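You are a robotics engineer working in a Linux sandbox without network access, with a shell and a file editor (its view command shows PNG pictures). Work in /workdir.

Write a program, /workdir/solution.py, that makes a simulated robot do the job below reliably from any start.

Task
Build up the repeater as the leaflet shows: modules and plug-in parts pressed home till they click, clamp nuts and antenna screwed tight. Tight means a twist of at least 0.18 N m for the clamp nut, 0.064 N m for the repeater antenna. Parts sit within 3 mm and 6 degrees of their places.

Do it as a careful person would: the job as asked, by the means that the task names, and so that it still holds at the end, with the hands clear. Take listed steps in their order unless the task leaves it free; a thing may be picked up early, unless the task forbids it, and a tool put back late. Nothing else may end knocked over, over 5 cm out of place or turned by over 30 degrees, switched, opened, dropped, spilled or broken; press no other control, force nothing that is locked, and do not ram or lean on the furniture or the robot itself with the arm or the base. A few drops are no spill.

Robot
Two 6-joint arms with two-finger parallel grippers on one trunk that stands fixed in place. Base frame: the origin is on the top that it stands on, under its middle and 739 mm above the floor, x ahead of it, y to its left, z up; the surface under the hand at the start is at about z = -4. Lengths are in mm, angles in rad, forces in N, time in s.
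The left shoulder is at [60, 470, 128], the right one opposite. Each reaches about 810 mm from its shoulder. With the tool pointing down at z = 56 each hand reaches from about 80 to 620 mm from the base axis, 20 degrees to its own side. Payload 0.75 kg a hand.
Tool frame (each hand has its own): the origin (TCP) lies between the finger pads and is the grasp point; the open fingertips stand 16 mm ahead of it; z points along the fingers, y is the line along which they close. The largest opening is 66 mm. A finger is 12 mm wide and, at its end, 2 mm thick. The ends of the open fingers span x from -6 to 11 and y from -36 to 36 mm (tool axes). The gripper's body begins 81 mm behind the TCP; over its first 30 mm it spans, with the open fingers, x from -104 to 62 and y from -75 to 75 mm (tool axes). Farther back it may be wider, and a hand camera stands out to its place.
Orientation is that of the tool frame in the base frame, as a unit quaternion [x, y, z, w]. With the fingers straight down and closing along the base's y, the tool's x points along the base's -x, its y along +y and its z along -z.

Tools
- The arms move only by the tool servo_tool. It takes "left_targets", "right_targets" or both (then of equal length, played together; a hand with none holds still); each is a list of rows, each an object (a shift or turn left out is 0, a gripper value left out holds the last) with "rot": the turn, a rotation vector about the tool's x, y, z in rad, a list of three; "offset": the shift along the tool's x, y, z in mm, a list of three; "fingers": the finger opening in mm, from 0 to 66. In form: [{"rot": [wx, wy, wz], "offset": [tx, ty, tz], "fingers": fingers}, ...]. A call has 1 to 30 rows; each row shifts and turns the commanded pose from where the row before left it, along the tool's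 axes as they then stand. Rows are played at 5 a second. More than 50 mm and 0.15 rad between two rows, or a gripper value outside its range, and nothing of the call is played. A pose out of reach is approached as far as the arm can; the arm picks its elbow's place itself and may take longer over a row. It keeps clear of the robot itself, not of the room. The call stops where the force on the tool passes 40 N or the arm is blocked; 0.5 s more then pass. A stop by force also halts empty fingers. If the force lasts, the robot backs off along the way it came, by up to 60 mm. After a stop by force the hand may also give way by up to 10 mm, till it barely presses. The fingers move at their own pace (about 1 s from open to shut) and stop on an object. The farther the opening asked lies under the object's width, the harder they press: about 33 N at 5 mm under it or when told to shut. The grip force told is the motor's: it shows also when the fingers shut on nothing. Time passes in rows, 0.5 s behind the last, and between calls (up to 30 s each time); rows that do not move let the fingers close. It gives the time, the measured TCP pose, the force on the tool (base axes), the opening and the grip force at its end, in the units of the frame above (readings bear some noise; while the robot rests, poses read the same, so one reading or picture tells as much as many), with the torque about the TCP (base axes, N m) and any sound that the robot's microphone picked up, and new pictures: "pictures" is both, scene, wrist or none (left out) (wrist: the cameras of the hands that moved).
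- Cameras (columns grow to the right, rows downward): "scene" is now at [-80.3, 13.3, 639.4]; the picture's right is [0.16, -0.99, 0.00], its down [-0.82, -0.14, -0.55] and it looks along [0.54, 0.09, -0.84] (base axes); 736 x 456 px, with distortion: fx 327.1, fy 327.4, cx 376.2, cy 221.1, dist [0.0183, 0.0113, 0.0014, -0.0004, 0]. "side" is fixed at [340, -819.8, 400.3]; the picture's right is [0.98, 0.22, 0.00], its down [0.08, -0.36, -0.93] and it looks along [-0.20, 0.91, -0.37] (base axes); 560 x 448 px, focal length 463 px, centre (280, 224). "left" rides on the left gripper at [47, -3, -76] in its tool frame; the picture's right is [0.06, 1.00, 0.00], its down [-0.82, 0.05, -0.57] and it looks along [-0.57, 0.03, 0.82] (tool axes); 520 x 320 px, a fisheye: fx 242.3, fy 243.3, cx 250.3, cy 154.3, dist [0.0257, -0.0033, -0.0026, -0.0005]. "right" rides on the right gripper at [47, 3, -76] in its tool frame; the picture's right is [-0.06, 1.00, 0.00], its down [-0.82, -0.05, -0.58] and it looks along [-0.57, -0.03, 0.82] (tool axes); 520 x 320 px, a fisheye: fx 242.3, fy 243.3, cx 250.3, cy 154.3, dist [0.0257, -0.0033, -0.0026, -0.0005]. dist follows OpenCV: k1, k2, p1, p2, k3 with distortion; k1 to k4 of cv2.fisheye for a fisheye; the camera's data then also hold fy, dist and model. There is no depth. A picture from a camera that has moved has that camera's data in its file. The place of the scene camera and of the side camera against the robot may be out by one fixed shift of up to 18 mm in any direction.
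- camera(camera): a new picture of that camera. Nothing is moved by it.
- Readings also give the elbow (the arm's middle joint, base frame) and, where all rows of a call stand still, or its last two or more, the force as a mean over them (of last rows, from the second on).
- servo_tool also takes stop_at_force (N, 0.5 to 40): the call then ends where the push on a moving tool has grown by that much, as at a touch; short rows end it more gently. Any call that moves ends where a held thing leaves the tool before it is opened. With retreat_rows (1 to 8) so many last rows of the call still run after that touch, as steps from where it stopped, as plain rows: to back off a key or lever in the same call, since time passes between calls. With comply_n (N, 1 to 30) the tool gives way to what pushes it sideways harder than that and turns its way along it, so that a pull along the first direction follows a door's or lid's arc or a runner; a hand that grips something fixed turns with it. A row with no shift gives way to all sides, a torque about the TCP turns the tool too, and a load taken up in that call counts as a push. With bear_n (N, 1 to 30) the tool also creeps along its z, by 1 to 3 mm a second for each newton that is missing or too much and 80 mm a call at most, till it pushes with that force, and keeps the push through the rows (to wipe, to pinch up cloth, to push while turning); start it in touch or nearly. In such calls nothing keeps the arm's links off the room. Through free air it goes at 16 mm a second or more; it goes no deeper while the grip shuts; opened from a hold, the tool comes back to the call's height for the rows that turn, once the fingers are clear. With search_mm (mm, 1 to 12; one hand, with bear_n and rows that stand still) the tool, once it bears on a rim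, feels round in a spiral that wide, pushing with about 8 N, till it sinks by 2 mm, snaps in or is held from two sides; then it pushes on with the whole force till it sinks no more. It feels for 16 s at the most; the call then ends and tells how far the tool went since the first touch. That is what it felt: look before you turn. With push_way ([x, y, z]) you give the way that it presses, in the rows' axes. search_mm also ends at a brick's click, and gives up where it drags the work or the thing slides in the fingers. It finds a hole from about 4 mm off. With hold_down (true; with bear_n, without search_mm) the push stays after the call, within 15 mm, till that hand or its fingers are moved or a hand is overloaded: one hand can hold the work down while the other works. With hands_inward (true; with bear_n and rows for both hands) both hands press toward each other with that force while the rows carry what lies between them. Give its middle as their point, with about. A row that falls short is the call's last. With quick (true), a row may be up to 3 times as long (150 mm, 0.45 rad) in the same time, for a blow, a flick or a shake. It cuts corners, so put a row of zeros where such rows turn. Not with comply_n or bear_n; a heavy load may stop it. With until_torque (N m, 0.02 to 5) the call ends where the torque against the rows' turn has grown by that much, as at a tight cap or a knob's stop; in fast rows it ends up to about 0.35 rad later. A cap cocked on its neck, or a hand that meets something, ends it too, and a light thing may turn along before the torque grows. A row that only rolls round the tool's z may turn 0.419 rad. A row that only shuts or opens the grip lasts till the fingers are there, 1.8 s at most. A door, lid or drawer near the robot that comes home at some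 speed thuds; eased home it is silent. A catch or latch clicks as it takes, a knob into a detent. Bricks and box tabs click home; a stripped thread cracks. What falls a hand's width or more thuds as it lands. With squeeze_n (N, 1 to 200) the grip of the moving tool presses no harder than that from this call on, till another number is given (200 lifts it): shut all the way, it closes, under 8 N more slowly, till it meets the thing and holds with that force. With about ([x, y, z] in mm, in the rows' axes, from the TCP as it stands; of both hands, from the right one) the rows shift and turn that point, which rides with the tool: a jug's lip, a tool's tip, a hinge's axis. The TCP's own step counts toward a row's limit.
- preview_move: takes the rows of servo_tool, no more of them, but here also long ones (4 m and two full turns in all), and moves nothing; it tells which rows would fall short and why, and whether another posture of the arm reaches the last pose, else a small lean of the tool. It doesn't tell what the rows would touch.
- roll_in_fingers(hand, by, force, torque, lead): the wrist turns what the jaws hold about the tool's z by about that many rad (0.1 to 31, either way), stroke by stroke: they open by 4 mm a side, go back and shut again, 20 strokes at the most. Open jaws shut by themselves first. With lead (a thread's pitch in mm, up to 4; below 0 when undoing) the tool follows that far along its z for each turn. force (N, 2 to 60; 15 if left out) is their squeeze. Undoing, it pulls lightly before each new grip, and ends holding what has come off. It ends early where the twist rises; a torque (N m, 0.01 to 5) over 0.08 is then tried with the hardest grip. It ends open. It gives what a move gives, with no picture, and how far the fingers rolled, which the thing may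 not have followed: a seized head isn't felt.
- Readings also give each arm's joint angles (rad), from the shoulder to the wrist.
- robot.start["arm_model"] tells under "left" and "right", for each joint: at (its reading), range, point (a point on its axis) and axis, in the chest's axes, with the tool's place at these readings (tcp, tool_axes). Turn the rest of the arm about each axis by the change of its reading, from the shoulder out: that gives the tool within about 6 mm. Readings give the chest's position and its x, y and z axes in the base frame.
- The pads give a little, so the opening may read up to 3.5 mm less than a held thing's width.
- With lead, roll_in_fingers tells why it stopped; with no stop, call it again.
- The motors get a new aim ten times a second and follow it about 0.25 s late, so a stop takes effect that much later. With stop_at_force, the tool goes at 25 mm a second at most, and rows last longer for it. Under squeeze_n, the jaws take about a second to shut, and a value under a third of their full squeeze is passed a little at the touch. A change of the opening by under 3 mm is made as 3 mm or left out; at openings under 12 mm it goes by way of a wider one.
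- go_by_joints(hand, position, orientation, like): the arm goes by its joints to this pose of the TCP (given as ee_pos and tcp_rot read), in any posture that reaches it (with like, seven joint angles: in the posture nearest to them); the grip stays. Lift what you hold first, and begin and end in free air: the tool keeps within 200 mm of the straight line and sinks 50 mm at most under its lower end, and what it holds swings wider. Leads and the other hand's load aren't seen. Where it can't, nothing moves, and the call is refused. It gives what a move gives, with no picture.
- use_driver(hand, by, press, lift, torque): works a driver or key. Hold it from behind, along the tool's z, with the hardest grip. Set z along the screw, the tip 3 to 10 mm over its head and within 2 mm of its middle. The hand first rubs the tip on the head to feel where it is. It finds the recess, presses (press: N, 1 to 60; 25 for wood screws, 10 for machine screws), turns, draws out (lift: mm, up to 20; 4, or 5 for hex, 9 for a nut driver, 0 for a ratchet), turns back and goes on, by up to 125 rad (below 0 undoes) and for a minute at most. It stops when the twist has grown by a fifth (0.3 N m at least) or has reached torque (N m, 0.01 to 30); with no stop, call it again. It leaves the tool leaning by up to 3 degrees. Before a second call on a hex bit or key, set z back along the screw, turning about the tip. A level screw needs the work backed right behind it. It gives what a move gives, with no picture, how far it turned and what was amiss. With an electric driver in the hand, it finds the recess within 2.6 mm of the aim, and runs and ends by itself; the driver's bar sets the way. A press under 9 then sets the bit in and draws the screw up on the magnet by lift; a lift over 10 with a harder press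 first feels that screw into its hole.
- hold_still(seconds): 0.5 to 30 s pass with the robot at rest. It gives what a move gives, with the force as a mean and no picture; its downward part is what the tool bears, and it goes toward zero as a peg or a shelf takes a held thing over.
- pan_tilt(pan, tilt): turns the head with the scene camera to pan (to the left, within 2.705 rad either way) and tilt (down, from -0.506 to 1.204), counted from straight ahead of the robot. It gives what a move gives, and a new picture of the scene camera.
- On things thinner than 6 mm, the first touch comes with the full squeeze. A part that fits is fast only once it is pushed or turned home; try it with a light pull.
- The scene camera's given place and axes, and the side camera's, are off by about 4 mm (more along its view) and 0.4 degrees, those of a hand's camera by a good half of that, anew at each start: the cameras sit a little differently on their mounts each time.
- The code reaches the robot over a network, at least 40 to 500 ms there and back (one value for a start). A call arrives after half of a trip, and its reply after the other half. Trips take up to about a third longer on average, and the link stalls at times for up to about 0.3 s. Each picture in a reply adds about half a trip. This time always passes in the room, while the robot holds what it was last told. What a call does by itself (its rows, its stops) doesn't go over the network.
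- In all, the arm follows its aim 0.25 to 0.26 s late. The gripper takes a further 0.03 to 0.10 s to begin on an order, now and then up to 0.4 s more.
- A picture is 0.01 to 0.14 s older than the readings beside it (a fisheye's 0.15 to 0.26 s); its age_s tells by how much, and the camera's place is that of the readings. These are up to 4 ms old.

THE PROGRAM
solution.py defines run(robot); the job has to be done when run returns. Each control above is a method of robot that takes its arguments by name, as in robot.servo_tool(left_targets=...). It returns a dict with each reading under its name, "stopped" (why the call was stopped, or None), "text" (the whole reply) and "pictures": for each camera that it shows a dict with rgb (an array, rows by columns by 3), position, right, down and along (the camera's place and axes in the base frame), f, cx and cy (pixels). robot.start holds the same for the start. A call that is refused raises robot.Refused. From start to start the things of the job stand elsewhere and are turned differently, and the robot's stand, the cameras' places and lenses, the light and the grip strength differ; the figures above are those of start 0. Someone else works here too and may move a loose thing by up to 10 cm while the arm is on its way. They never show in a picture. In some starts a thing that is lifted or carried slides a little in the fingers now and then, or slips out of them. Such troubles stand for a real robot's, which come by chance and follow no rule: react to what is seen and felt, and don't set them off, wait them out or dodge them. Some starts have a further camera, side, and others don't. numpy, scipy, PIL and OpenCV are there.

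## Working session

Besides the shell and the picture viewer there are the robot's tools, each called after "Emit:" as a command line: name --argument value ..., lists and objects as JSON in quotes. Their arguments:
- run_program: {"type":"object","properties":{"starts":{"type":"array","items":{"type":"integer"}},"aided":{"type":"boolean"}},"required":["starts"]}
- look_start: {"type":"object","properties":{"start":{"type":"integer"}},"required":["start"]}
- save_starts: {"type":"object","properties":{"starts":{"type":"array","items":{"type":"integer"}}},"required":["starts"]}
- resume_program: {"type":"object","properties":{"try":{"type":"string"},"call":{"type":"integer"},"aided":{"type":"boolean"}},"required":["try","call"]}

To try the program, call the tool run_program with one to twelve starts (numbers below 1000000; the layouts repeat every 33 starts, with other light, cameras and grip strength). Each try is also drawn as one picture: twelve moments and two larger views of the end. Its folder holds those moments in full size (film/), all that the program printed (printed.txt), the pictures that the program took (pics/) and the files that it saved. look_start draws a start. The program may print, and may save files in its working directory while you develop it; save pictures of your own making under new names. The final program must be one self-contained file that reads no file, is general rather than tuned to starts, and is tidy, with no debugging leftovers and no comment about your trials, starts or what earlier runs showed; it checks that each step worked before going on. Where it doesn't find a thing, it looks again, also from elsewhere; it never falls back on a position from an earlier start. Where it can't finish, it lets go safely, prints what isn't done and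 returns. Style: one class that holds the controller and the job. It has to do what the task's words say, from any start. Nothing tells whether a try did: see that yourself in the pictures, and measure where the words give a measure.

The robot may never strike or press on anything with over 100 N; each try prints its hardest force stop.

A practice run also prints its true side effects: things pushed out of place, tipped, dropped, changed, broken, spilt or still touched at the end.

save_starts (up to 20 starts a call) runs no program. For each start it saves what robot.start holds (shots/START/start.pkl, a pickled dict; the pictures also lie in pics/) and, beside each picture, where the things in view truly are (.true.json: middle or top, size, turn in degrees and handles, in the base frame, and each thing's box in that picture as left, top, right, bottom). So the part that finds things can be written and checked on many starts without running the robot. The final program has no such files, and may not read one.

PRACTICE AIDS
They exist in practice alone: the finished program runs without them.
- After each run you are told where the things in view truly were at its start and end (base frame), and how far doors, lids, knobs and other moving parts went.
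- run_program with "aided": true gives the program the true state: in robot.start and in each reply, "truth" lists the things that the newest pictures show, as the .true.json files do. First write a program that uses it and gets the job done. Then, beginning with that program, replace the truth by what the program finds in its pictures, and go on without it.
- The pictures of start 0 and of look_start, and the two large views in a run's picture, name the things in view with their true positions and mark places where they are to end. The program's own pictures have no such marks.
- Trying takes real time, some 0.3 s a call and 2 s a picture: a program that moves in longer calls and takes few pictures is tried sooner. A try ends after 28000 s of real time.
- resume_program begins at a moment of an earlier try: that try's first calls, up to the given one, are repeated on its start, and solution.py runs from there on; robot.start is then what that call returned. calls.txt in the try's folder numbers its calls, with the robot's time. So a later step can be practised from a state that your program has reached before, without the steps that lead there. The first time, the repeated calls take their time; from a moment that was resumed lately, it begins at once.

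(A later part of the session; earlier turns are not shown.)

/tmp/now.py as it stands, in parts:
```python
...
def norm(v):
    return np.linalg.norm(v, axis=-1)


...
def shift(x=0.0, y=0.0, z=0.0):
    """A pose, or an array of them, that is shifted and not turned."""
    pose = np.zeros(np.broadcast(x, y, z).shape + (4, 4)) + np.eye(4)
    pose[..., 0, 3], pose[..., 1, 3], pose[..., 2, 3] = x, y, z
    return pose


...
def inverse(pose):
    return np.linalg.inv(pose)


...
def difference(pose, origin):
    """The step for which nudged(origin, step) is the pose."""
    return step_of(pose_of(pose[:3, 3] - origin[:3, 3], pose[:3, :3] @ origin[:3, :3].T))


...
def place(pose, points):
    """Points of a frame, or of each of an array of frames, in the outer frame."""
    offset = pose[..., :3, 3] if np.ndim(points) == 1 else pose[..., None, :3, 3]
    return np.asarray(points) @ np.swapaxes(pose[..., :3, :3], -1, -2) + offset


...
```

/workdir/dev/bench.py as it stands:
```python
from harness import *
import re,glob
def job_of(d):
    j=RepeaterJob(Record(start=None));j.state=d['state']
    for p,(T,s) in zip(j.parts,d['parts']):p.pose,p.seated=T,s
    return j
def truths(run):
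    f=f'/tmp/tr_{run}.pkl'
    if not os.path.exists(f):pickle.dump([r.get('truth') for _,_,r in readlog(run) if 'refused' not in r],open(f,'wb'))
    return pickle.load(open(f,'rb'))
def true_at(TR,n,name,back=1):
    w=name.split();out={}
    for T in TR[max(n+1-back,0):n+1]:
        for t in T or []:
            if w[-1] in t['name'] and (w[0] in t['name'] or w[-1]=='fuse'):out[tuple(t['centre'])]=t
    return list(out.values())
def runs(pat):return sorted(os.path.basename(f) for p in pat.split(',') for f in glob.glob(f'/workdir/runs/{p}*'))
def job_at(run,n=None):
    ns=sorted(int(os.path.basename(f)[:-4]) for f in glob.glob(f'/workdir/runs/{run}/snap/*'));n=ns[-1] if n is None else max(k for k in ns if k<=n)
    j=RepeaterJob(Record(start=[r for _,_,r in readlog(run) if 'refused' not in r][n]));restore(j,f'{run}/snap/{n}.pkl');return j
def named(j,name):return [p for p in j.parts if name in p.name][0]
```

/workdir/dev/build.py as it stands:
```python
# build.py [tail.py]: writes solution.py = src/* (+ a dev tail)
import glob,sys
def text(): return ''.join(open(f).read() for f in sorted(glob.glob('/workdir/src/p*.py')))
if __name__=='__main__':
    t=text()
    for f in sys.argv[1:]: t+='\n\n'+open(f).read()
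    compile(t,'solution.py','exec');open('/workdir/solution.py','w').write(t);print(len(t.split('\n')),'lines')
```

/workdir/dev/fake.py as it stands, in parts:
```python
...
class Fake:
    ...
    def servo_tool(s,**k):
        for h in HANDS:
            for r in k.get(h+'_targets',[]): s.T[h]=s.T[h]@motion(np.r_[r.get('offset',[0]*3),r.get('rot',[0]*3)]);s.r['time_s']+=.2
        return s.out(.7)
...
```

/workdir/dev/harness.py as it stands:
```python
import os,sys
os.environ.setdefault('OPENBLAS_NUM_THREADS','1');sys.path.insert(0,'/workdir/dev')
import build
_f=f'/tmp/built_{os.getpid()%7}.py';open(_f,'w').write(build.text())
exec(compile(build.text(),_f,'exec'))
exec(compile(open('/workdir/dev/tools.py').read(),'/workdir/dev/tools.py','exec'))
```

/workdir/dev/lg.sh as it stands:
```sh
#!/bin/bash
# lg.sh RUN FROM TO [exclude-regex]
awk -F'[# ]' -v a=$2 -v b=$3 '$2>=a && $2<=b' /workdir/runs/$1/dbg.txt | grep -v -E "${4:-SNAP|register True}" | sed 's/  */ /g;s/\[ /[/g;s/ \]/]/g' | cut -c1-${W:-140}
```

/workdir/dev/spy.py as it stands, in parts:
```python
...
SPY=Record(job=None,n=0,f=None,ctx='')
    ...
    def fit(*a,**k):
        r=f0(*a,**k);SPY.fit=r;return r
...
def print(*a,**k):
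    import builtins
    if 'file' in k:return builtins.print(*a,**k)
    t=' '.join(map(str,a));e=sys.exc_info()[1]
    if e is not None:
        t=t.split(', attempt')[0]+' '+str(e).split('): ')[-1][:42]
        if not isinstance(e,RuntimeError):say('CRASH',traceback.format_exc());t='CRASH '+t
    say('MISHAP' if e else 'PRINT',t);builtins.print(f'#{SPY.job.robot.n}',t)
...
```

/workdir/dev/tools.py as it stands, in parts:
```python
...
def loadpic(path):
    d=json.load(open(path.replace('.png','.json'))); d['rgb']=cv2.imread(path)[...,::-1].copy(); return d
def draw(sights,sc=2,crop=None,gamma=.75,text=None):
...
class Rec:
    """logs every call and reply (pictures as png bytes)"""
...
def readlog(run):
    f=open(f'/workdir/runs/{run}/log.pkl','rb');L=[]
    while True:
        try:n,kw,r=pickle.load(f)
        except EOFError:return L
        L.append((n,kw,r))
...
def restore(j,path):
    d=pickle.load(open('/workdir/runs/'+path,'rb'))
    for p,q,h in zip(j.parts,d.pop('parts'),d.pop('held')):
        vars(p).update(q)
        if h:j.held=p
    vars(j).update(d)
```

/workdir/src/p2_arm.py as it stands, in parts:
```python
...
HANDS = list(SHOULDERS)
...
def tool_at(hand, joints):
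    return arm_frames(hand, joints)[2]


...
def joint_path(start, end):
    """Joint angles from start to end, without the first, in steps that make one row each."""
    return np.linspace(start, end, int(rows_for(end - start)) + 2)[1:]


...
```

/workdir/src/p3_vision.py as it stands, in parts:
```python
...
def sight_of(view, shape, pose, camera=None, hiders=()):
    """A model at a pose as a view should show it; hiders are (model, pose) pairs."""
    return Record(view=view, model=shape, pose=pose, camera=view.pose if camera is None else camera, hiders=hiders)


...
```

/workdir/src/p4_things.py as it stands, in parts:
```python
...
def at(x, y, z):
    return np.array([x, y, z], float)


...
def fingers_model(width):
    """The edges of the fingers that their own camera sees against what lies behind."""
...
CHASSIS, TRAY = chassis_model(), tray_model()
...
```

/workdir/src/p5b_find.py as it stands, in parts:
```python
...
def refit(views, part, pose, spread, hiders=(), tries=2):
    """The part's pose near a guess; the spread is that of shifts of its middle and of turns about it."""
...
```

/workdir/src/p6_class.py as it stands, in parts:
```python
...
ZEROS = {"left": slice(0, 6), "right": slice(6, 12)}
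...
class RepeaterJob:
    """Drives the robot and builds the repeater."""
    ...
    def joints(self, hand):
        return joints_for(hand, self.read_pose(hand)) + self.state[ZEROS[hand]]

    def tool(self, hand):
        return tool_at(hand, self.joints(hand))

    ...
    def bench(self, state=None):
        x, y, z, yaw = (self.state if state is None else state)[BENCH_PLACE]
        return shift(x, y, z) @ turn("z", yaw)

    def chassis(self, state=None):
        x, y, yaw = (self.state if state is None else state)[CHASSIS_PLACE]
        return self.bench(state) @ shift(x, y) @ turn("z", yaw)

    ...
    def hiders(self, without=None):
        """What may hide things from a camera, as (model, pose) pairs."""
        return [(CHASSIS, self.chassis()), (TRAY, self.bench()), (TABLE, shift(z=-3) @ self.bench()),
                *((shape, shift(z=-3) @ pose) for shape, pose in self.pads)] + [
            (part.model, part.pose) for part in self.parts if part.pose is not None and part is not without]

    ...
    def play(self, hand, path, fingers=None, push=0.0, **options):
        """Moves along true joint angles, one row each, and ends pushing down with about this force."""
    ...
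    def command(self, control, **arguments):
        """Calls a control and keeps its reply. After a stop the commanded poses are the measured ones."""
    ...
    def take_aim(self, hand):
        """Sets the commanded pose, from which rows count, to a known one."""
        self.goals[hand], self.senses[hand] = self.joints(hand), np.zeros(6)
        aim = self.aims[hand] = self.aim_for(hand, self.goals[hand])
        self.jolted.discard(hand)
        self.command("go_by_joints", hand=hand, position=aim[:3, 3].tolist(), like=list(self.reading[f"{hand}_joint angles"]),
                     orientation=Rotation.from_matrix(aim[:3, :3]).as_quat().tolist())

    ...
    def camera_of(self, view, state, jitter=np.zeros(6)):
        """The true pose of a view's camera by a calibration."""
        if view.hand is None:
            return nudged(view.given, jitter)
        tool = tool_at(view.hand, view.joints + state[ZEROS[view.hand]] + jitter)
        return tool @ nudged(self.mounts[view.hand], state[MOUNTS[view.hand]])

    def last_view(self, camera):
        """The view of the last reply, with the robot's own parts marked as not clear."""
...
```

View /workdir/v/a.png

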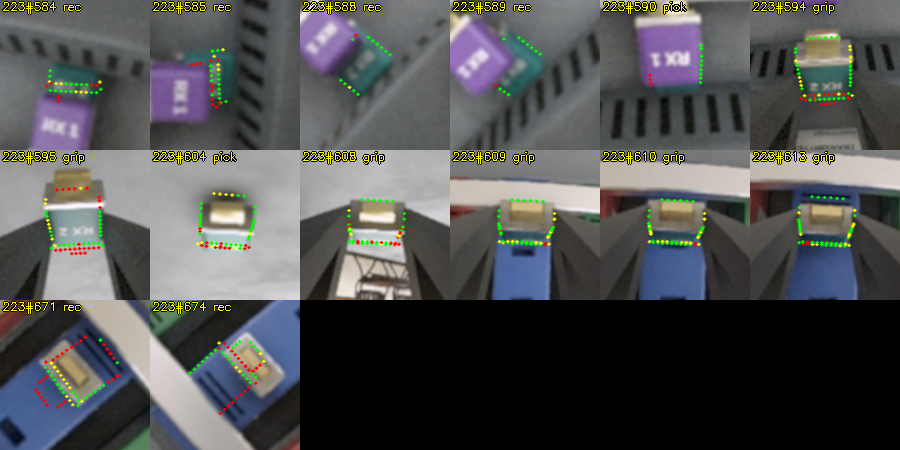

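```bash
cd /workdir && cat > solution.py <<'EOF'
def run(robot):
    r=robot.servo_tool(right_targets=[{},{}],pictures="both")
    print(r['right_ee_pos'],r['right_grip_width'],list(r['pictures']))
EOF
sed -n 307,311p runs/022_start202/calls.txt | cut -c1-150; W=150 dev/lg.sh 022_start223 1030 1062
```

```text
307 900.4 s servo_tool
308 902.9 s servo_tool
309 904.1 s servo_tool
310 906.0 s servo_tool
311 907.3 s servo_tool
#1030 3165 BEGIN brown crystal
#1032 3173 register False [0.0, 0.13, 0.0, 0.09, 0.0, 0.26] [0.0, 46.0, 0.0, 1.0, 0.0, 24.0] [0. 0. 0. 0. 0. 0.] [-1.4 -0. 0.3]
#1032 3173 inspect brown crystal right 0.74 True [104. 137. 4.] [-0. -1. 0.] [0.74]
#1035 3182 inspect brown crystal right 0.77 True [104. 138. 5.] [-0. -1. -0.] [0.7, 0.83]
#1035 3182 NOPLAN brown crystal
#1035 3182 CALL plan_drag
#1035 3182 way right [-26.5 -53.8 0.] [-0.2 0. -1.]
#1038 3190 drag [0.3 -0.8 -0.5] [2.1 1.8 4.]
#1039 3192 drag [1. -0.7 0.1] [-8.7 -10. 6.2]
#1040 3196 drag [-1.7 4.4 0.2] [9.1 9.8 3.6]
#1041 3197 drag [0. 0.5 0.6] [1.5 1.5 -4.4]
#1042 3202 inspect brown crystal right 0.87 True [157. 115. 6.] [-0. -1. -0.] [0.87]
#1042 3202 PLAN brown crystal right w20 c2.9 g0.9 -30>60 seat
#1044 3210 pick 0.93/33 [0.3 -0.3 0. -0.1 0.6 0.1]
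#1047 3215 fingers 0 -> 18.8 off [-0.4 -0.5 0.7] moved [0.2 0.9 0.3] 33.0
#1048 3217 grip 0.75/47 [0.1 -0.5 -0.8 0.1 -0.3 0.]
#1049 3223 register False [0.02, 0.07, 0.35, 0.0, 0.0, 0.1] [1.0, 62.0, 10.0, 1.0, 1.0, 59.0] [0. 0. 0. 0. 0. 0.] [-1.4 -0. 0.3]
#1049 3223 grip 0.73/47 [0.1 -0.5 -0.3 0.6 -0.2 0.4]
#1049 3223 host 0.11/59 [0.1 0.5 -0. -0. -0. 0.]
#1050 3225 register False [0.0, 0.03, 0.33, 0.14, 0.0, 0.13] [0.0, 57.0, 13.0, 10.0, 8.0, 49.0] [0. 0. 0. 0. 0. 0.] [-1.4 -0. 0.3]
#1050 3225 SLID 0.60/47 [-0.2 0.4 -0.9 0.8 0.1 -0.]
#1050 3225 host 0.13/51 [0.7 0.5 0. -0. 0. 0.]
#1053 3230 register False [0.0, 0.03, 0.19, 0.23, 0.06, 0.14] [0.0, 53.0, 22.0, 25.0, 26.0, 44.0] [0. 0. 0. 0. 0. 0.] [-1.4 -0. 0.3]
#1053 3230 grip 0.76/47 [0.4 -1.1 0.6 0.1 -0. 0.3]
#1053 3230 host 0.13/37 [-0.1 -0.1 0. -0. -0. 0.]
#1053 3230 miss [0.7 0.2 8.6 0.7 -0.2 0.5] [-3.3 -1.4 11.1] out aim [0. 0.] lag [-0.4 0.6 5.8]
#1058 3237 register False [0.0, 0.04, 0.23, 0.18, 0.08, 0.11] [0.0, 58.0, 22.0, 24.0, 28.0, 36.0] [0. 0. 0. 0. 0. 0.] [-1.4 -0. 0.3]
#1058 3237 grip 0.76/47 [0.4 -1.4 1. 0.2 -0.3 0.3]
#1058 3237 host 0.11/37 [0.3 -0.2 -0. 0. 0. 0.]
#1058 3237 miss [-1.3 -1.1 9. 0.6 -0.5 0.4] [-2.3 -1.1 11.5] out aim [-0.2 -1.] lag [-1. 0.2 5.8]
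```

Emit:
resume_program --try "022_start202" --call 308

```text
start 202: the program ran to its end; ended at 905 s after 1 calls; force stops 0; side effects: rep nut1 is still touched; picture: runs/023_start202/film.png
truly, at the start (base frame, mm): clamp bar middle [225.0, 92.0, 14.0], turned -92.0 degrees; power module middle [269.0, 552.0, 13.0], turned 141.0 degrees; receiver module middle [93.0, 270.0, 13.0], turned 145.0 degrees; control module middle [420.0, 265.0, 13.0], turned 95.0 degrees; transmitter module middle [437.0, 389.0, 13.0], turned -152.0 degrees; orange link plug middle [574.0, -272.0, 3.0], turned -179.0 degrees; white link plug middle [169.0, -47.0, 3.0], turned 93.0 degrees; black link plug middle [328.0, -90.0, 3.0], turned 163.0 degrees; purple channel crystal middle [489.0, -19.0, 2.0], turned 43.0 degrees; teal channel crystal middle [569.0, -191.0, 2.0], turned -88.0 degrees; pink channel crystal middle [194.0, -126.0, 2.0], turned 107.0 degrees; brown channel crystal middle [190.0, -276.0, 2.0], turned -47.0 degrees; blade fuse middle [141.0, 85.0, 1.0], turned -114.0 degrees; blade fuse middle [167.0, -188.0, 1.0], turned -31.0 degrees; plan key middle [331.0, -323.0, 28.0], turned -86.0 degrees; squelch knob middle [570.0, -339.0, 6.0], turned 73.0 degrees
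truly, at the end (base frame, mm): clamp bar middle [418.0, 75.0, 74.0], turned 94.0 degrees; power module middle [367.0, 149.0, 39.0], turned -86.0 degrees; receiver module middle [371.0, 97.0, 39.0], turned -86.0 degrees; control module middle [375.0, 45.0, 44.0], turned -86.0 degrees; transmitter module middle [378.0, -7.0, 39.0], turned -86.0 degrees; orange link plug middle [574.0, -272.0, 3.0], turned -179.0 degrees; white link plug middle [169.0, -47.0, 3.0], turned 93.0 degrees; black link plug middle [328.0, -90.0, 3.0], turned 163.0 degrees; purple channel crystal middle [489.0, -19.0, 2.0], turned 43.0 degrees; teal channel crystal middle [569.0, -191.0, 2.0], turned -88.0 degrees; pink channel crystal middle [194.0, -126.0, 2.0], turned 107.0 degrees; brown channel crystal middle [190.0, -276.0, 2.0], turned -47.0 degrees; blade fuse middle [141.0, 85.0, 1.0], turned -114.0 degrees; blade fuse middle [167.0, -188.0, 1.0], turned -31.0 degrees; plan key middle [331.0, -323.0, 28.0], turned -86.0 degrees; squelch knob middle [570.0, -339.0, 6.0], turned 73.0 degrees
[434.2, -50.6, 113.2] 36.7 ['scene', 'right']
```

```bash
cd /workdir && ls runs/023_start202/pics; python - <<'EOF'
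import cv2,glob,numpy as np
a=cv2.imread(glob.glob('/workdir/runs/023_start202/pics/*right.png')[-1])
cv2.imwrite('/workdir/v/a.png',cv2.resize((255*(a[40:260,100:420]/255)**.7).astype(np.uint8),None,fx=2,fy=2))
EOF
grep -n "register" runs/022_start223/dbg.txt | awk -F'[# ]' '$2>880 && $2<1035' | sed 's/  */ /g' | cut -d'#' -f2 | cut -c1-175 | grep -v "True-few" | head -32
```

```text
358_right.json
358_right.png
358_scene.json
358_scene.png
885 2599 register True [0.0, 0.98, 0.0, 0.0, 0.0, 0.0] [0.0, 102.0, 0.0, 0.0, 0.0, 0.0] [ 0.1 -0.1 0.1 0. 0. -0. ] [-0.1 0.1 0.2]
886 2605 register True [0.0, 0.98, 0.39, 0.82, 0.78, 0.84] [0.0, 51.0, 2.0, 5.0, 14.0, 50.0] [-0. 0.1 0. 0. -0. -0. ] [-0.2 0.1 0.3]
892 2623 register True [0.01, 0.98, 0.0, 0.0, 0.0, 0.0] [5.0, 73.0, 0.0, 0.0, 0.0, 0.0] [-0.1 0.2 0.5 0. -0. 0. ] [-0.2 0.1 0.3]
893 2629 register True [0.0, 0.97, 0.0, 0.23, 0.28, 0.67] [0.0, 48.0, 0.0, 3.0, 10.0, 18.0] [ 0.2 0.1 -0.1 -0. -0. 0. ] [-0.3 0.2 0.3]
895 2639 register True [0.15, 0.98, 0.0, 0.0, 0.0, 0.0] [5.0, 74.0, 0.0, 0.0, 0.0, 0.0] [-0. -0.1 0. 0. 0. -0. ] [-0.2 0.2 0.3]
896 2646 register True [0.0, 0.96, 0.0, 0.22, 0.31, 0.6] [0.0, 55.0, 0.0, 2.0, 10.0, 18.0] [ 0.1 0. -0.3 -0. 0. -0. ] [-0.4 0.3 0.3]
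903 2672 register True [0.0, 0.98, 0.0, 0.0, 0.0, 0.0] [0.0, 73.0, 0.0, 0.0, 0.0, 0.0] [-0.1 0.1 0.1 0. 0. -0. ] [-0.4 0.3 0.3]
910 2698 register True [0.0, 0.98, 0.0, 0.0, 0.0, 0.0] [0.0, 93.0, 0.0, 0.0, 0.0, 0.0] [-0.1 -0. 0.3 0. 0. 0. ] [-0.5 0.1 0.3]
917 2721 register True [0.0, 0.97, 0.0, 0.0, 0.02, 0.06] [0.0, 57.0, 0.0, 0.0, 5.0, 29.0] [ 0.2 -0.3 -0.7 -0.1 0. 0. ] [-0.7 0.3 0.3]
924 2744 register True [0.0, 0.99, 0.0, 0.0, 0.0, 0.0] [0.0, 99.0, 0.0, 0.0, 0.0, 0.0] [-0.1 0.1 0.1 0. -0. 0. ] [-0.7 0.3 0.3]
925 2746 register True [0.0, 0.98, 0.0, 0.0, 0.0, 0.0] [0.0, 105.0, 0.0, 0.0, 0.0, 0.0] [ 0. -0.1 -0.1 -0. 0. 0. ] [-0.7 0.3 0.3]
927 2756 register True [0.0, 0.98, 0.0, 0.0, 0.0, 0.0] [0.0, 105.0, 0.0, 0.0, 0.0, 0.0] [ 0. 0. -0.1 0. -0. -0. ] [-0.7 0.3 0.3]
928 2761 register True [0.17, 0.93, 0.0, 0.0, 0.0, 0.39] [15.0, 69.0, 0.0, 0.0, 0.0, 20.0] [-0.1 0.2 -0.7 -0.1 0.1 0. ] [-1.4 -0. 0.3]
936 2786 register False [0.0, 0.04, 0.0, 0.0, 0.0, 0.0] [0.0, 107.0, 0.0, 0.0, 0.0, 0.0] [0. 0. 0. 0. 0. 0.] [-1.4 -0. 0.3]
937 2793 register False [0.19, 0.07, 0.0, 0.0, 0.04, 0.27] [9.0, 63.0, 0.0, 0.0, 3.0, 32.0] [0. 0. 0. 0. 0. 0.] [-1.4 -0. 0.3]
938 2796 register False [0.37, 0.09, 0.0, 0.0, 0.02, 0.27] [9.0, 60.0, 0.0, 0.0, 5.0, 27.0] [0. 0. 0. 0. 0. 0.] [-1.4 -0. 0.3]
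939 2803 register False [0.0, 0.06, 0.0, 0.0, 0.0, 0.0] [0.0, 80.0, 0.0, 0.0, 0.0, 0.0] [0. 0. 0. 0. 0. 0.] [-1.4 -0. 0.3]
940 2806 register False [0.0, 0.08, 0.0, 0.0, 0.0, 0.0] [0.0, 78.0, 0.0, 0.0, 0.0, 0.0] [0. 0. 0. 0. 0. 0.] [-1.4 -0. 0.3]
943 2816 register False [0.64, 0.09, 0.71, 0.71, 0.71, 0.76] [69.0, 106.0, 29.0, 29.0, 36.0, 39.0] [0. 0. 0. 0. 0. 0.] [-1.4 -0. 0.3]
944 2821 register False [0.0, 0.03, 0.0, 0.0, 0.0, 0.0] [0.0, 89.0, 0.0, 0.0, 0.0, 0.0] [0. 0. 0. 0. 0. 0.] [-1.4 -0. 0.3]
945 2827 register False [0.02, 0.04, 0.0, 0.0, 0.42, 0.19] [12.0, 94.0, 0.0, 0.0, 7.0, 51.0] [0. 0. 0. 0. 0. 0.] [-1.4 -0. 0.3]
946 2830 register False [0.06, 0.03, 0.0, 0.0, 0.42, 0.37] [7.0, 105.0, 0.0, 0.0, 25.0, 40.0] [0. 0. 0. 0. 0. 0.] [-1.4 -0. 0.3]
947 2834 register False [0.11, 0.02, 0.0, 0.0, 0.0, 0.0] [2.0, 106.0, 0.0, 0.0, 0.0, 0.0] [0. 0. 0. 0. 0. 0.] [-1.4 -0. 0.3]
950 2848 register False [0.29, 0.03, 0.49, 0.42, 0.17, 0.15] [35.0, 79.0, 37.0, 39.0, 38.0, 57.0] [0. 0. 0. 0. 0. 0.] [-1.4 -0. 0.3]
952 2858 register False [0.16, 0.0, 0.64, 0.31, 0.38, 0.22] [28.0, 23.0, 16.0, 29.0, 46.0, 43.0] [0. 0. 0. 0. 0. 0.] [-1.4 -0. 0.3]
953 2863 register False [0.32, 0.07, 0.48, 0.35, 0.23, 0.33] [68.0, 34.0, 36.0, 26.0, 26.0, 41.0] [0. 0. 0. 0. 0. 0.] [-1.4 -0. 0.3]
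958 2890 register False [0.67, 0.08, 0.73, 0.67, 0.72, 0.82] [68.0, 108.0, 29.0, 30.0, 37.0, 36.0] [0. 0. 0. 0. 0. 0.] [-1.4 -0. 0.3]
959 2897 register False [0.1, 0.05, 0.0, 0.64, 0.49, 0.38] [19.0, 114.0, 0.0, 16.0, 32.0, 52.0] [0. 0. 0. 0. 0. 0.] [-1.4 -0. 0.3]
960 2903 register False [0.11, 0.04, 0.0, 0.28, 0.46, 0.19] [9.0, 120.0, 0.0, 4.0, 31.0, 69.0] [0. 0. 0. 0. 0. 0.] [-1.4 -0. 0.3]
961 2906 register False [0.25, 0.05, 0.0, 0.0, 0.6, 0.37] [14.0, 74.0, 0.0, 0.0, 34.0, 43.0] [0. 0. 0. 0. 0. 0.] [-1.4 -0. 0.3]
963 2914 register False [0.44, 0.02, 0.0, 0.0, 0.0, 0.15] [13.0, 103.0, 0.0, 0.0, 0.0, 1.0] [0. 0. 0. 0. 0. 0.] [-1.4 -0. 0.3]
966 2930 register False [0.22, 0.03, 0.54, 0.44, 0.33, 0.07] [37.0, 58.0, 25.0, 42.0, 52.0, 65.0] [0. 0. 0. 0. 0. 0.] [-1.4 -0. 0.3]
```

View /workdir/v/a.png

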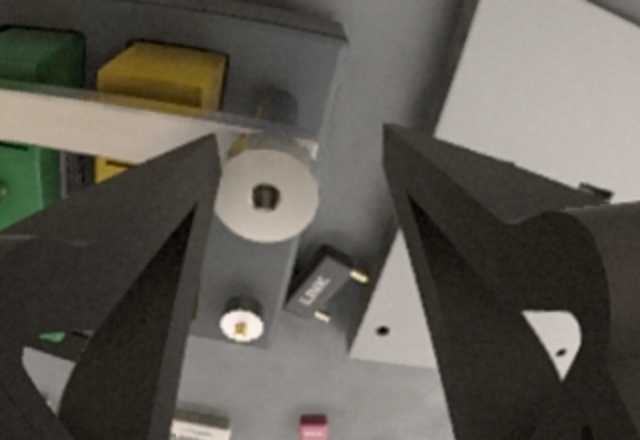

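```bash
cd /workdir/dev && cat > t37.py <<'EOF'
from bench import *
run='022_start202';L=[e for e in readlog(run) if 'refused' not in e[2]]
j=job_at(run,366);p=named(j,'right clamp');seat=j.chassis()@p.seat
print(L[308][2]['right_ee_pos'],j.state[6:12]*1000,j.state[18:24]*U)
j.reading=dict(L[308][2],pictures={'right':loadpic('/workdir/runs/023_start202/pics/358_right.png')})
v=j.last_view('right');pose=seat@shift(z=6)
r=refit([v],p,pose,np.array([5,5,2,.02,.02,.02]),j.hiders(p),3);print(r.share,place(inverse(j.tool('right'))@r.pose,at(0,0,14)),place(inverse(j.tool('right'))@pose,at(0,0,14)))
S=[sight_of(v,p.model,pose),sight_of(v,CHASSIS,j.chassis()),sight_of(v,TRAY,j.bench())]+[sight_of(v,q.model,q.pose) for q in j.parts[2:5]]
v.clear[:]=True;S.append(sight_of(v,fingers_model(36.7),j.tool('right')))
cv2.imwrite('/workdir/v/a.png',draw(S,2)[80:520,200:840])
EOF
python t37.py
```

```text
[434.0, -50.5, 113.1] [ 16.71  -3.87  -0.59  21.35 -65.85 -69.4 ] [ 3.   -0.46 -5.21 -0.23  0.01 -0.04]
0.8840521231826877 [-8.16 -8.9  15.3 ] [-2.01  1.21 16.  ]
```

View /workdir/v/a.png

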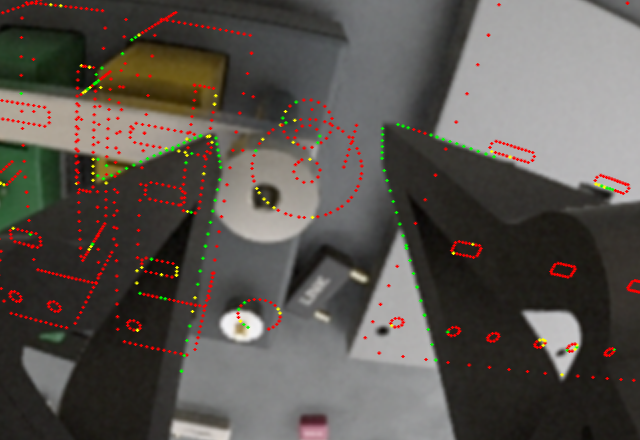

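```bash
cd /workdir && cat > dev/x6.py <<'EOF'
def run(robot):
    robot=Rec(robot);j=SPY.job=RepeaterJob(robot);restore(j,'022_start202/snap/366.pkl');h='right'
    def probe(tag):
        v=j.last_view(h);H=j.hiders()
        def S(x):
            c=j.camera_of(v,j.state,x)
            return [sight_of(v,CHASSIS,j.chassis(),c,H[1:]),sight_of(v,TRAY,j.bench(),c,H[:1]+H[2:])]+[sight_of(v,p.model,p.pose,c,j.hiders(p)) for p in j.parts[:5]]
        r=fit(S,np.array([.015,.015,.015,.04,.04,.02]),5)
        print(tag,f'{r.share:.2f}',j.joints(h).round(3).tolist(),(r.x*1000).round(),difference(tool_at(h,j.joints(h)+r.x),j.tool(h))[:3].round(1))
    j.command('servo_tool',right_targets=[{},{}],pictures='wrist');probe('here')
    j.take_aim(h);q0=j.joints(h);j.busy=h
    for tag,d in [('same',[0]*6),('q4-',[0,0,0,-.07,0,0]),('q4 0',[0]*6),('q4+',[0,0,0,.07,0,0]),('q4++',[0,0,0,.2,0,0]),('q3',[0,-.11,.2,0,-.1,0]),('q6',[0,0,0,0,0,1.5]),('q6',[0,0,0,0,0,3.5])]:
        g=q0+d;j.play(h,[*joint_path(j.goals[h],g),g,g,g],pictures='wrist');probe(tag)
EOF
python dev/build.py dev/spy.py dev/x6.py; grep -c "register False" runs/02[02]*/dbg.txt runs/017*/dbg.txt | tr '\n' ' '; grep -h "register False" runs/022_start{199,20*,210}/dbg.txt | sed 's/  */ /g' | cut -c1-120 | head
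```

```text
2122 lines
runs/020_start100/dbg.txt:1 runs/020_start136/dbg.txt:0 runs/020_start137/dbg.txt:0 runs/020_start139/dbg.txt:0 runs/020_start140/dbg.txt:0 runs/020_start142/dbg.txt:0 runs/020_start157/dbg.txt:0 runs/020_start160/dbg.txt:1 runs/022_start199/dbg.txt:0 runs/022_start201/dbg.txt:0 runs/022_start202/dbg.txt:1 runs/022_start204/dbg.txt:0 runs/022_start207/dbg.txt:0 runs/022_start208/dbg.txt:0 runs/022_start209/dbg.txt:1 runs/022_start210/dbg.txt:0 runs/022_start223/dbg.txt:524 runs/017_start100/dbg.txt:1 runs/017_start101/dbg.txt:0 runs/017_start102/dbg.txt:0 runs/017_start107/dbg.txt:0 runs/017_start108/dbg.txt:0 runs/017_start99/dbg.txt:0 #536 1538 register False [0.18, 0.12, 0.0, 0.28, 0.12, 0.04] [12.0, 36.0, 0.0, 11.0, 51.0, 57.0] [0. 0. 0. 0. 0. 0.] [-0
#428 1193 register False [0.6, 0.06, 0.28, 0.39, 0.23, 0.14] [24.0, 71.0, 90.0, 94.0, 87.0, 84.0] [0. 0. 0. 0. 0. 0.] [ 
```

Emit:
resume_program --try "022_start202" --call 307

```text
start 202: the program crashed; ended at 901 s after 0 calls; force stops 0; side effects: none; picture: runs/024_start202/film.png
truly, at the start (base frame, mm): clamp bar middle [225.0, 92.0, 14.0], turned -92.0 degrees; power module middle [269.0, 552.0, 13.0], turned 141.0 degrees; receiver module middle [93.0, 270.0, 13.0], turned 145.0 degrees; control module middle [420.0, 265.0, 13.0], turned 95.0 degrees; transmitter module middle [437.0, 389.0, 13.0], turned -152.0 degrees; orange link plug middle [574.0, -272.0, 3.0], turned -179.0 degrees; white link plug middle [169.0, -47.0, 3.0], turned 93.0 degrees; black link plug middle [328.0, -90.0, 3.0], turned 163.0 degrees; purple channel crystal middle [489.0, -19.0, 2.0], turned 43.0 degrees; teal channel crystal middle [569.0, -191.0, 2.0], turned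 -88.0 degrees; pink channel crystal middle [194.0, -126.0, 2.0], turned 107.0 degrees; brown channel crystal middle [190.0, -276.0, 2.0], turned -47.0 degrees; blade fuse middle [141.0, 85.0, 1.0], turned -114.0 degrees; blade fuse middle [167.0, -188.0, 1.0], turned -31.0 degrees; plan key middle [331.0, -323.0, 28.0], turned -86.0 degrees; squelch knob middle [570.0, -339.0, 6.0], turned 73.0 degrees
truly, at the end (base frame, mm): clamp bar middle [418.0, 75.0, 74.0], turned 94.0 degrees; power module middle [367.0, 149.0, 39.0], turned -86.0 degrees; receiver module middle [371.0, 97.0, 39.0], turned -86.0 degrees; control module middle [375.0, 45.0, 44.0], turned -86.0 degrees; transmitter module middle [378.0, -7.0, 39.0], turned -86.0 degrees; orange link plug middle [574.0, -272.0, 3.0], turned -179.0 degrees; white link plug middle [169.0, -47.0, 3.0], turned 93.0 degrees; black link plug middle [328.0, -90.0, 3.0], turned 163.0 degrees; purple channel crystal middle [489.0, -19.0, 2.0], turned 43.0 degrees; teal channel crystal middle [569.0, -191.0, 2.0], turned -88.0 degrees; pink channel crystal middle [194.0, -126.0, 2.0], turned 107.0 degrees; brown channel crystal middle [190.0, -276.0, 2.0], turned -47.0 degrees; blade fuse middle [141.0, 85.0, 1.0], turned -114.0 degrees; blade fuse middle [167.0, -188.0, 1.0], turned -31.0 degrees; plan key middle [331.0, -323.0, 28.0], turned -86.0 degrees; squelch knob middle [570.0, -339.0, 6.0], turned 73.0 degrees
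Traceback (most recent call last):
  File "solution.py", line 2110, in run
    robot=Rec(robot);j=SPY.job=RepeaterJob(robot);restore(j,'022_start202/snap/366.pkl');h='right'
                                                  ~~~~~~~^^^^^^^^^^^^^^^^^^^^^^^^^^^^^^^
  File "<string>", line 68, in restore
FileNotFoundError: [Errno 2] No such file or directory: '/workdir/runs/022_start202/snap/366.pkl'
```

```bash
cd /workdir && ls runs/022_start202/snap | sort -n | tr '\n' ' ' | cut -c1-200; echo; W=190 dev/lg.sh 022_start202 283 324 'SNAP|fingers|grip|SLID' | grep register;  W=190 dev/lg.sh 022_start202 533 540 SNAP; W=190 dev/lg.sh 022_start209 426 431 SNAP
```

```text
0.pkl 19.pkl 23.pkl 36.pkl 59.pkl 62.pkl 74.pkl 96.pkl 98.pkl 111.pkl 133.pkl 135.pkl 146.pkl 168.pkl 169.pkl 184.pkl 188.pkl 200.pkl 285.pkl 287.pkl 369.pkl 370.pkl 382.pkl 400.pkl 404.pkl 422.pkl 42

#285 836 register True [0.0, 0.0, 0.94, 0.92, 0.0, 0.0] [0.0, 0.0, 95.0, 32.0, 0.0, 0.0] [-0.2 0. -0.5 0.1 0.1 -0.] [0.2 0. 0.1]
#286 840 register True [0.92, 0.0, 0.0, 0.0, 0.0, 0.69] [52.0, 0.0, 0.0, 0.0, 0.0, 26.0] [0.6 0.5 0.8 -0.1 -0. 0.1] [0.4 -0.1 0.1]
#287 845 register True [0.88, 0.94, 0.0, 0.0, 0.84, 0.83] [69.0, 47.0, 0.0, 0.0, 40.0, 98.0] [0.4 0.2 0.6 -0. -0. 0.] [0.4 -0.3 0.]
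#298 882 register True [0.63, 0.92, 0.89, 0.89, 0.88, 0.82] [33.0, 63.0, 72.0, 64.0, 41.0, 19.0] [-1.4 -0.2 0.3 -0.2 0.3 0.] [0.1 0. 0.1]
#299 885 register True [0.93, 0.94, 0.9, 0.79, 0.87, 0.89] [14.0, 62.0, 70.0, 63.0, 38.0, 15.0] [0.2 -0. -0.4 0. -0. -0.] [-0. 0. 0.1]
#302 890 register True [0.93, 0.94, 0.92, 0.78, 0.82, 0.86] [14.0, 60.0, 39.0, 66.0, 38.0, 13.0] [-0.1 0.4 0. 0.1 -0. 0.] [-0.1 0.1 0.1]
#306 898 register True [0.93, 0.97, 0.93, 0.93, 0.9, 0.86] [14.0, 64.0, 72.0, 67.0, 48.0, 27.0] [0. -0.2 -0.2 -0.1 0.1 -0.] [-0.1 0.2 0.1]
#314 915 register True [0.94, 0.98, 0.56, 0.94, 0.95, 0.87] [16.0, 81.0, 2.0, 29.0, 63.0, 90.0] [-0.2 0.3 0.2 0. 0. -0.] [0. 0.1 0.1]
#322 933 register True [0.94, 0.98, 0.54, 0.96, 0.94, 0.87] [16.0, 82.0, 1.0, 29.0, 62.0, 90.0] [0. 0. 0. 0. -0. -0.] [0.1 0.1 0.1]
#534 1531 fingers 24 -> 23.9 off [-0.2 0.5 -0.4] moved [1.8 -1.4 -1.] 0.1
#535 1534 register True [0.88, 0.98, 0.62, 0.83, 0.88, 0.88] [12.0, 69.0, 20.0, 34.0, 34.0, 62.0] [0.3 0.1 -0.3 -0. -0. 0.] [-0. 0.2 0.1]
#535 1534 check_seat 0.86/35 [0.1 0. 2.4 3.7 0.3 0.]
#535 1534 DONE teal crystal
#535 1534 BEGIN purple crystal
#536 1538 register False [0.18, 0.12, 0.0, 0.28, 0.12, 0.04] [12.0, 36.0, 0.0, 11.0, 51.0, 57.0] [0. 0. 0. 0. 0. 0.] [-0. 0.2 0.1]
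#536 1538 inspect purple crystal right 0.89 True [91. 100. 5.] [-0. -1. -0.] [0.89]
#536 1538 NOPLAN purple crystal
#536 1538 CALL plan_drag
#536 1538 way left [15.1 58.1 0.] [-0.4 0. -0.9]
#428 1193 register False [0.6, 0.06, 0.28, 0.39, 0.23, 0.14] [24.0, 71.0, 90.0, 94.0, 87.0, 84.0] [0. 0. 0. 0. 0. 0.] [0.2 0.3 -0.1]
#428 1193 grip 0.76/70 [0.4 -1. 1.4 -0.7 0.1 0.2]
#428 1193 host 0.42/96 [1.6 -1.4 -0.3 -0. 0. -0.]
#428 1193 host 0.18/89 [-0.5 -0.5 -0.4 -0. -0. -0.1]
#428 1193 miss [-0.7 1. 2. 0.3 0.1 -0.3] [-0.4 2.6 5.4] IN aim [0. 0.] lag [-0. -0. -2.6]
#429 1195 servo_tool: None | heard: snap
#429 1195 push left 13 [0. -0.4 0.3] [-1.9 4.8 14.8]
#431 1198 fingers 48 -> 47.2 off [0.1 -0. 0.1] moved [-0.1 -1.4 0.3] 0.1
```

```bash
cd /workdir && sed -i 's/snap\/366/snap\/369/' dev/x6.py && python dev/build.py dev/spy.py dev/x6.py
```

```text
2122 lines
```

Emit:
resume_program --try "022_start202" --call 307

```text
start 202: the program ran to its end; ended at 927 s after 10 calls; force stops 0; side effects: none; picture: runs/025_start202/film.png
truly, at the start (base frame, mm): clamp bar middle [225.0, 92.0, 14.0], turned -92.0 degrees; power module middle [269.0, 552.0, 13.0], turned 141.0 degrees; receiver module middle [93.0, 270.0, 13.0], turned 145.0 degrees; control module middle [420.0, 265.0, 13.0], turned 95.0 degrees; transmitter module middle [437.0, 389.0, 13.0], turned -152.0 degrees; orange link plug middle [574.0, -272.0, 3.0], turned -179.0 degrees; white link plug middle [169.0, -47.0, 3.0], turned 93.0 degrees; black link plug middle [328.0, -90.0, 3.0], turned 163.0 degrees; purple channel crystal middle [489.0, -19.0, 2.0], turned 43.0 degrees; teal channel crystal middle [569.0, -191.0, 2.0], turned -88.0 degrees; pink channel crystal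 middle [194.0, -126.0, 2.0], turned 107.0 degrees; brown channel crystal middle [190.0, -276.0, 2.0], turned -47.0 degrees; blade fuse middle [141.0, 85.0, 1.0], turned -114.0 degrees; blade fuse middle [167.0, -188.0, 1.0], turned -31.0 degrees; plan key middle [331.0, -323.0, 28.0], turned -86.0 degrees; squelch knob middle [570.0, -339.0, 6.0], turned 73.0 degrees
truly, at the end (base frame, mm): clamp bar middle [418.0, 75.0, 74.0], turned 94.0 degrees; power module middle [367.0, 149.0, 39.0], turned -86.0 degrees; receiver module middle [371.0, 97.0, 39.0], turned -86.0 degrees; control module middle [375.0, 45.0, 44.0], turned -86.0 degrees; transmitter module middle [378.0, -7.0, 39.0], turned -86.0 degrees; orange link plug middle [574.0, -272.0, 3.0], turned -179.0 degrees; white link plug middle [169.0, -47.0, 3.0], turned 93.0 degrees; black link plug middle [328.0, -90.0, 3.0], turned 163.0 degrees; purple channel crystal middle [489.0, -19.0, 2.0], turned 43.0 degrees; teal channel crystal middle [569.0, -191.0, 2.0], turned -88.0 degrees; pink channel crystal middle [194.0, -126.0, 2.0], turned 107.0 degrees; brown channel crystal middle [190.0, -276.0, 2.0], turned -47.0 degrees; blade fuse middle [141.0, 85.0, 1.0], turned -114.0 degrees; blade fuse middle [167.0, -188.0, 1.0], turned -31.0 degrees; plan key middle [331.0, -323.0, 28.0], turned -86.0 degrees; squelch knob middle [570.0, -339.0, 6.0], turned 73.0 degrees
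#1 here 0.93 [0.865, 0.841, 0.5, -0.002, 1.705, -2.656] [-19.  13. -24.  -3.   4.  -3.] [10.5 -5.8  0. ]
#3 same 0.93 [0.869, 0.847, 0.472, -0.004, 1.727, -2.655] [-23.  15. -29.  -5.   5.  -1.] [12.7 -7.1  0.4]
#4 q4- 0.91 [0.87, 0.857, 0.454, -0.076, 1.733, -2.66] [-25.  15. -31.  -2.   6.  -1.] [12.7 -7.6  0.8]
#5 q4 0 0.92 [0.871, 0.852, 0.46, -0.005, 1.733, -2.656] [-25.  16. -31.  -7.   5.  -2.] [14.2 -8.1  0.4]
#6 q4+ 0.93 [0.869, 0.86, 0.452, 0.068, 1.733, -2.653] [-24.  16. -32.  -5.   6.  -2.] [13.4 -7.1  0.4]
#7 q4++ 0.93 [0.87, 0.862, 0.461, 0.2, 1.732, -2.653] [-22.  12. -25.  -8.   3.  -0.] [13.1 -6.3  0.3]
#8 q3 0.95 [0.869, 0.74, 0.669, -0.002, 1.627, -2.659] [-2.  3. -5.  1.  4. -1.] [ 0.9 -0.7 -0.3]
#9 q6 0.92 [0.871, 0.842, 0.482, -0.005, 1.723, -1.158] [-22.  10. -18.  -1.   1.   0.] [11.3 -6.7 -0. ]
#10 q6 0.86 [0.872, 0.852, 0.471, -0.006, 1.729, 0.846] [-19.   5. -12. -11.  -7.   1.] [11.8 -6.4  0.6]
```

```bash
cd /workdir/dev && cat > t38.py <<'EOF'
from bench import *
rows=[]
for run in runs('020_,022_start199,022_start20,022_start210,017_'):
    L=[e[2] for e in readlog(run) if 'refused' not in e[2]]
    for l in open(f'/workdir/runs/{run}/dbg.txt'):
        m=re.match(r'#(\d+) \d+ +register (\S+) \[(.*?)\] \[(.*?)\] \[(.*?)\]',l)
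        if not m:continue
        n=int(m[1]);r=L[n];h=[c for c in r['pictures'] if c in HANDS]
        if not h:continue
        q=np.array(r[h[0]+'_joint angles'])[[0,1,3,4,5,6]];sh=np.array(eval(m[3]));so=np.array(eval(m[4]));d=np.array(m[5].split(),float)
        share=sh@so/(so.sum()+1);rows.append((run,n,h[0],q,share,so.sum(),norm(d[:3]),r[h[0]+'_ee_pos']))
for r in rows:
    if r[1]>30 and r[5]>40 and (r[4]<.55 or r[6]>3.5):print(r[0][:3],r[0][9:],r[1],r[2],r[3],f'{r[4]:.2f}/{r[5]:.0f} {r[6]:.1f}',r[7])
R=[r for r in rows if r[1]>30 and r[5]>40];q3=np.array([r[3][2] for r in R])
for a,b in zip([0,.45,.5,.55,.6,.65,.7,.8,1],[.45,.5,.55,.6,.65,.7,.8,1,3]):
    S=[r for r in R if a<=r[3][2]<b];print(a,b,len(S),sum(r[4]<.55 for r in S),np.percentile([r[6] for r in S] or [0],[50,90,100]))
EOF
python t38.py
```

```text
017 100 146 left [-1.11 -0.17  2.48  0.52  1.54 -2.12] 0.53/98 0.4 [200.9, 532.2, 99.6]
017 100 158 left [-1.11 -0.18  2.48  0.51  1.54 -2.12] 0.52/103 0.0 [199.5, 531.0, 99.5]
017 99 147 left [-0.95 -0.18  2.55  0.6   1.31 -2.08] 0.34/41 0.0 [229.1, 518.9, 71.8]
020 100 184 left [-1.14 -0.16  2.46  0.52  1.49 -2.21] 0.51/81 0.0 [204.2, 547.3, 94.2]
020 136 549 right [ 0.57  0.86  0.6  -0.13  1.36 -2.82] 0.29/62 0.0 [601.9, -151.6, 125.4]
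020 136 855 left [ 0.5   0.38  1.16 -0.22  1.92 -0.65] 0.37/46 0.0 [434.5, 312.7, 209.0]
020 160 813 right [ 0.09 -0.06  2.15  0.65  0.88 -0.71] 0.49/110 0.0 [403.8, -347.7, 112.7]
022 202 536 right [ 0.93  0.89  0.49 -0.36  1.58 -2.13] 0.11/167 0.0 [474.3, -30.6, 141.5]
022 207 331 right [ 0.56  0.56  1.45  0.44  0.87 -0.04] 0.48/51 0.0 [482.7, -127.3, 45.6]
022 209 428 left [ 1.4   0.53  1.61 -1.03  1.18 -1.11] 0.25/450 0.0 [298.9, 35.1, 78.2]
0 0.45 2 0 [0.95 1.41 1.53]
0.45 0.5 5 1 [0.3  0.34 0.36]
0.5 0.55 4 0 [0.35 0.46 0.46]
0.55 0.6 14 1 [0.61 1.8  2.02]
0.6 0.65 16 0 [0.63 1.22 1.82]
0.65 0.7 49 0 [0.4  0.81 1.67]
0.7 0.8 145 0 [0.44 1.23 2.81]
0.8 1 411 0 [0.33 0.82 2.9 ]
1 3 1691 8 [0.33 0.79 2.82]
```

```bash
cd /workdir/dev && cat >> t38.py <<'EOF'
print('---')
for r in R:
    if r[3][2]<.585:print(r[0][:3],r[0][9:],r[1],r[2],r[3],f'{r[4]:.2f}/{r[5]:.0f} {r[6]:.1f}',(job_at(r[0]).state[ZEROS[r[2]]]*1000).round())
EOF
python t38.py | sed -n '/---/,$p' | sed 's/  */ /g'; cd ..; python - <<'EOF'
t=open('/workdir/dev/x6.py').read()
a=t.index("    for tag,d in")
t=t[:a]+'''    e=np.array([0,-.11,.2,0,-.1,0])
    for tag,d in [('q3',e*k) for k in (1.2,.9,.7,.5,.3,.1)]+[('q1',[a,0,0,0,0,0]) for a in (.15,-.15,-.35)]+[('q2',[0,a,0,0,-a,0]) for a in (-.08,-.2)]+[('q5',[0,0,0,0,a,0]) for a in (-.2,.2)]:
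        g=q0+d;j.play(h,[*joint_path(j.goals[h],g),g,g,g],pictures='wrist');probe(tag)
'''
open('/workdir/dev/x6.py','w').write(t)
EOF
python dev/build.py dev/spy.py dev/x6.py
```

```text
---
020 136 638 left [0.7 1.01 0.44 0.38 1.45 2.05] 0.74/128 1.5 [ 18. -3. 1. 23. 36. -35.]
020 136 833 left [ 1.05 0.89 0.52 -0.19 1.73 1.66] 0.81/170 0.5 [ 18. -3. 1. 23. 36. -35.]
020 136 851 left [1.06 0.79 0.45 0.47 1.91 1.51] 0.72/279 0.3 [ 18. -3. 1. 23. 36. -35.]
020 136 880 left [ 1.01 0.74 0.53 -0.39 1.72 -1.94] 0.87/138 0.5 [ 18. -3. 1. 23. 36. -35.]
020 136 984 right [0.91 0.68 0.57 0.2 2.02 1.43] 0.75/214 2.0 [ 18. 1. -11. 18. -58. -74.]
020 139 130 left [0.84 0.89 0.56 0.32 1.89 0.94] 0.91/263 0.2 [-14. 4. -7. 25. 14. -10.]
020 142 486 left [ 1. 0.75 0.53 -0.46 1.74 -1.84] 0.86/227 0.2 [ 9. -11. 8. -43. 1. 55.]
020 142 503 left [1.2 0.78 0.44 0.14 2.07 0.97] 0.78/297 0.4 [ 9. -11. 8. -43. 1. 55.]
020 157 460 left [ 0.85 1.04 0.46 -0.13 1.5 -2.25] 0.70/53 0.3 [-16. -1. -3. 30. -12. 21.]
020 160 719 right [ 0.69 0.7 0.58 -0.43 2.04 -1.16] 0.92/91 0.7 [-10. 3. 7. 23. -6. -50.]
022 199 675 right [0.58 1.04 0.52 0.4 1.43 1.99] 0.95/45 0.2 [-11. 5. -1. -18. -5. -52.]
022 201 693 left [ 0.91 0.72 0.58 -0.29 1.53 -2.33] 0.90/135 1.2 [ -4. 3. -2. 38. 39. -48.]
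022 202 536 right [ 0.93 0.89 0.49 -0.36 1.58 -2.13] 0.11/167 0.0 [ 19. -0. -9. 19. -61. -70.]
022 202 548 left [ 0.98 0.99 0.47 -0.33 1.41 -2.21] 0.85/156 0.3 [ 16. -2. 1. 22. 37. -35.]
022 204 216 right [1.09 0.93 0.56 0.07 1.03 2.96] 0.86/143 1.8 [-13. -10. -5. 58. -7. -38.]
022 209 169 left [1.06 0.81 0.55 0.33 2.1 0.86] 0.81/369 0.5 [ -9. 5. 2. 20. -11. 37.]
022 210 793 left [1.04 0.78 0.46 0.46 1.81 1.81] 0.87/250 0.4 [-13. 2. 3. 36. -22. -52.]
2123 lines
```

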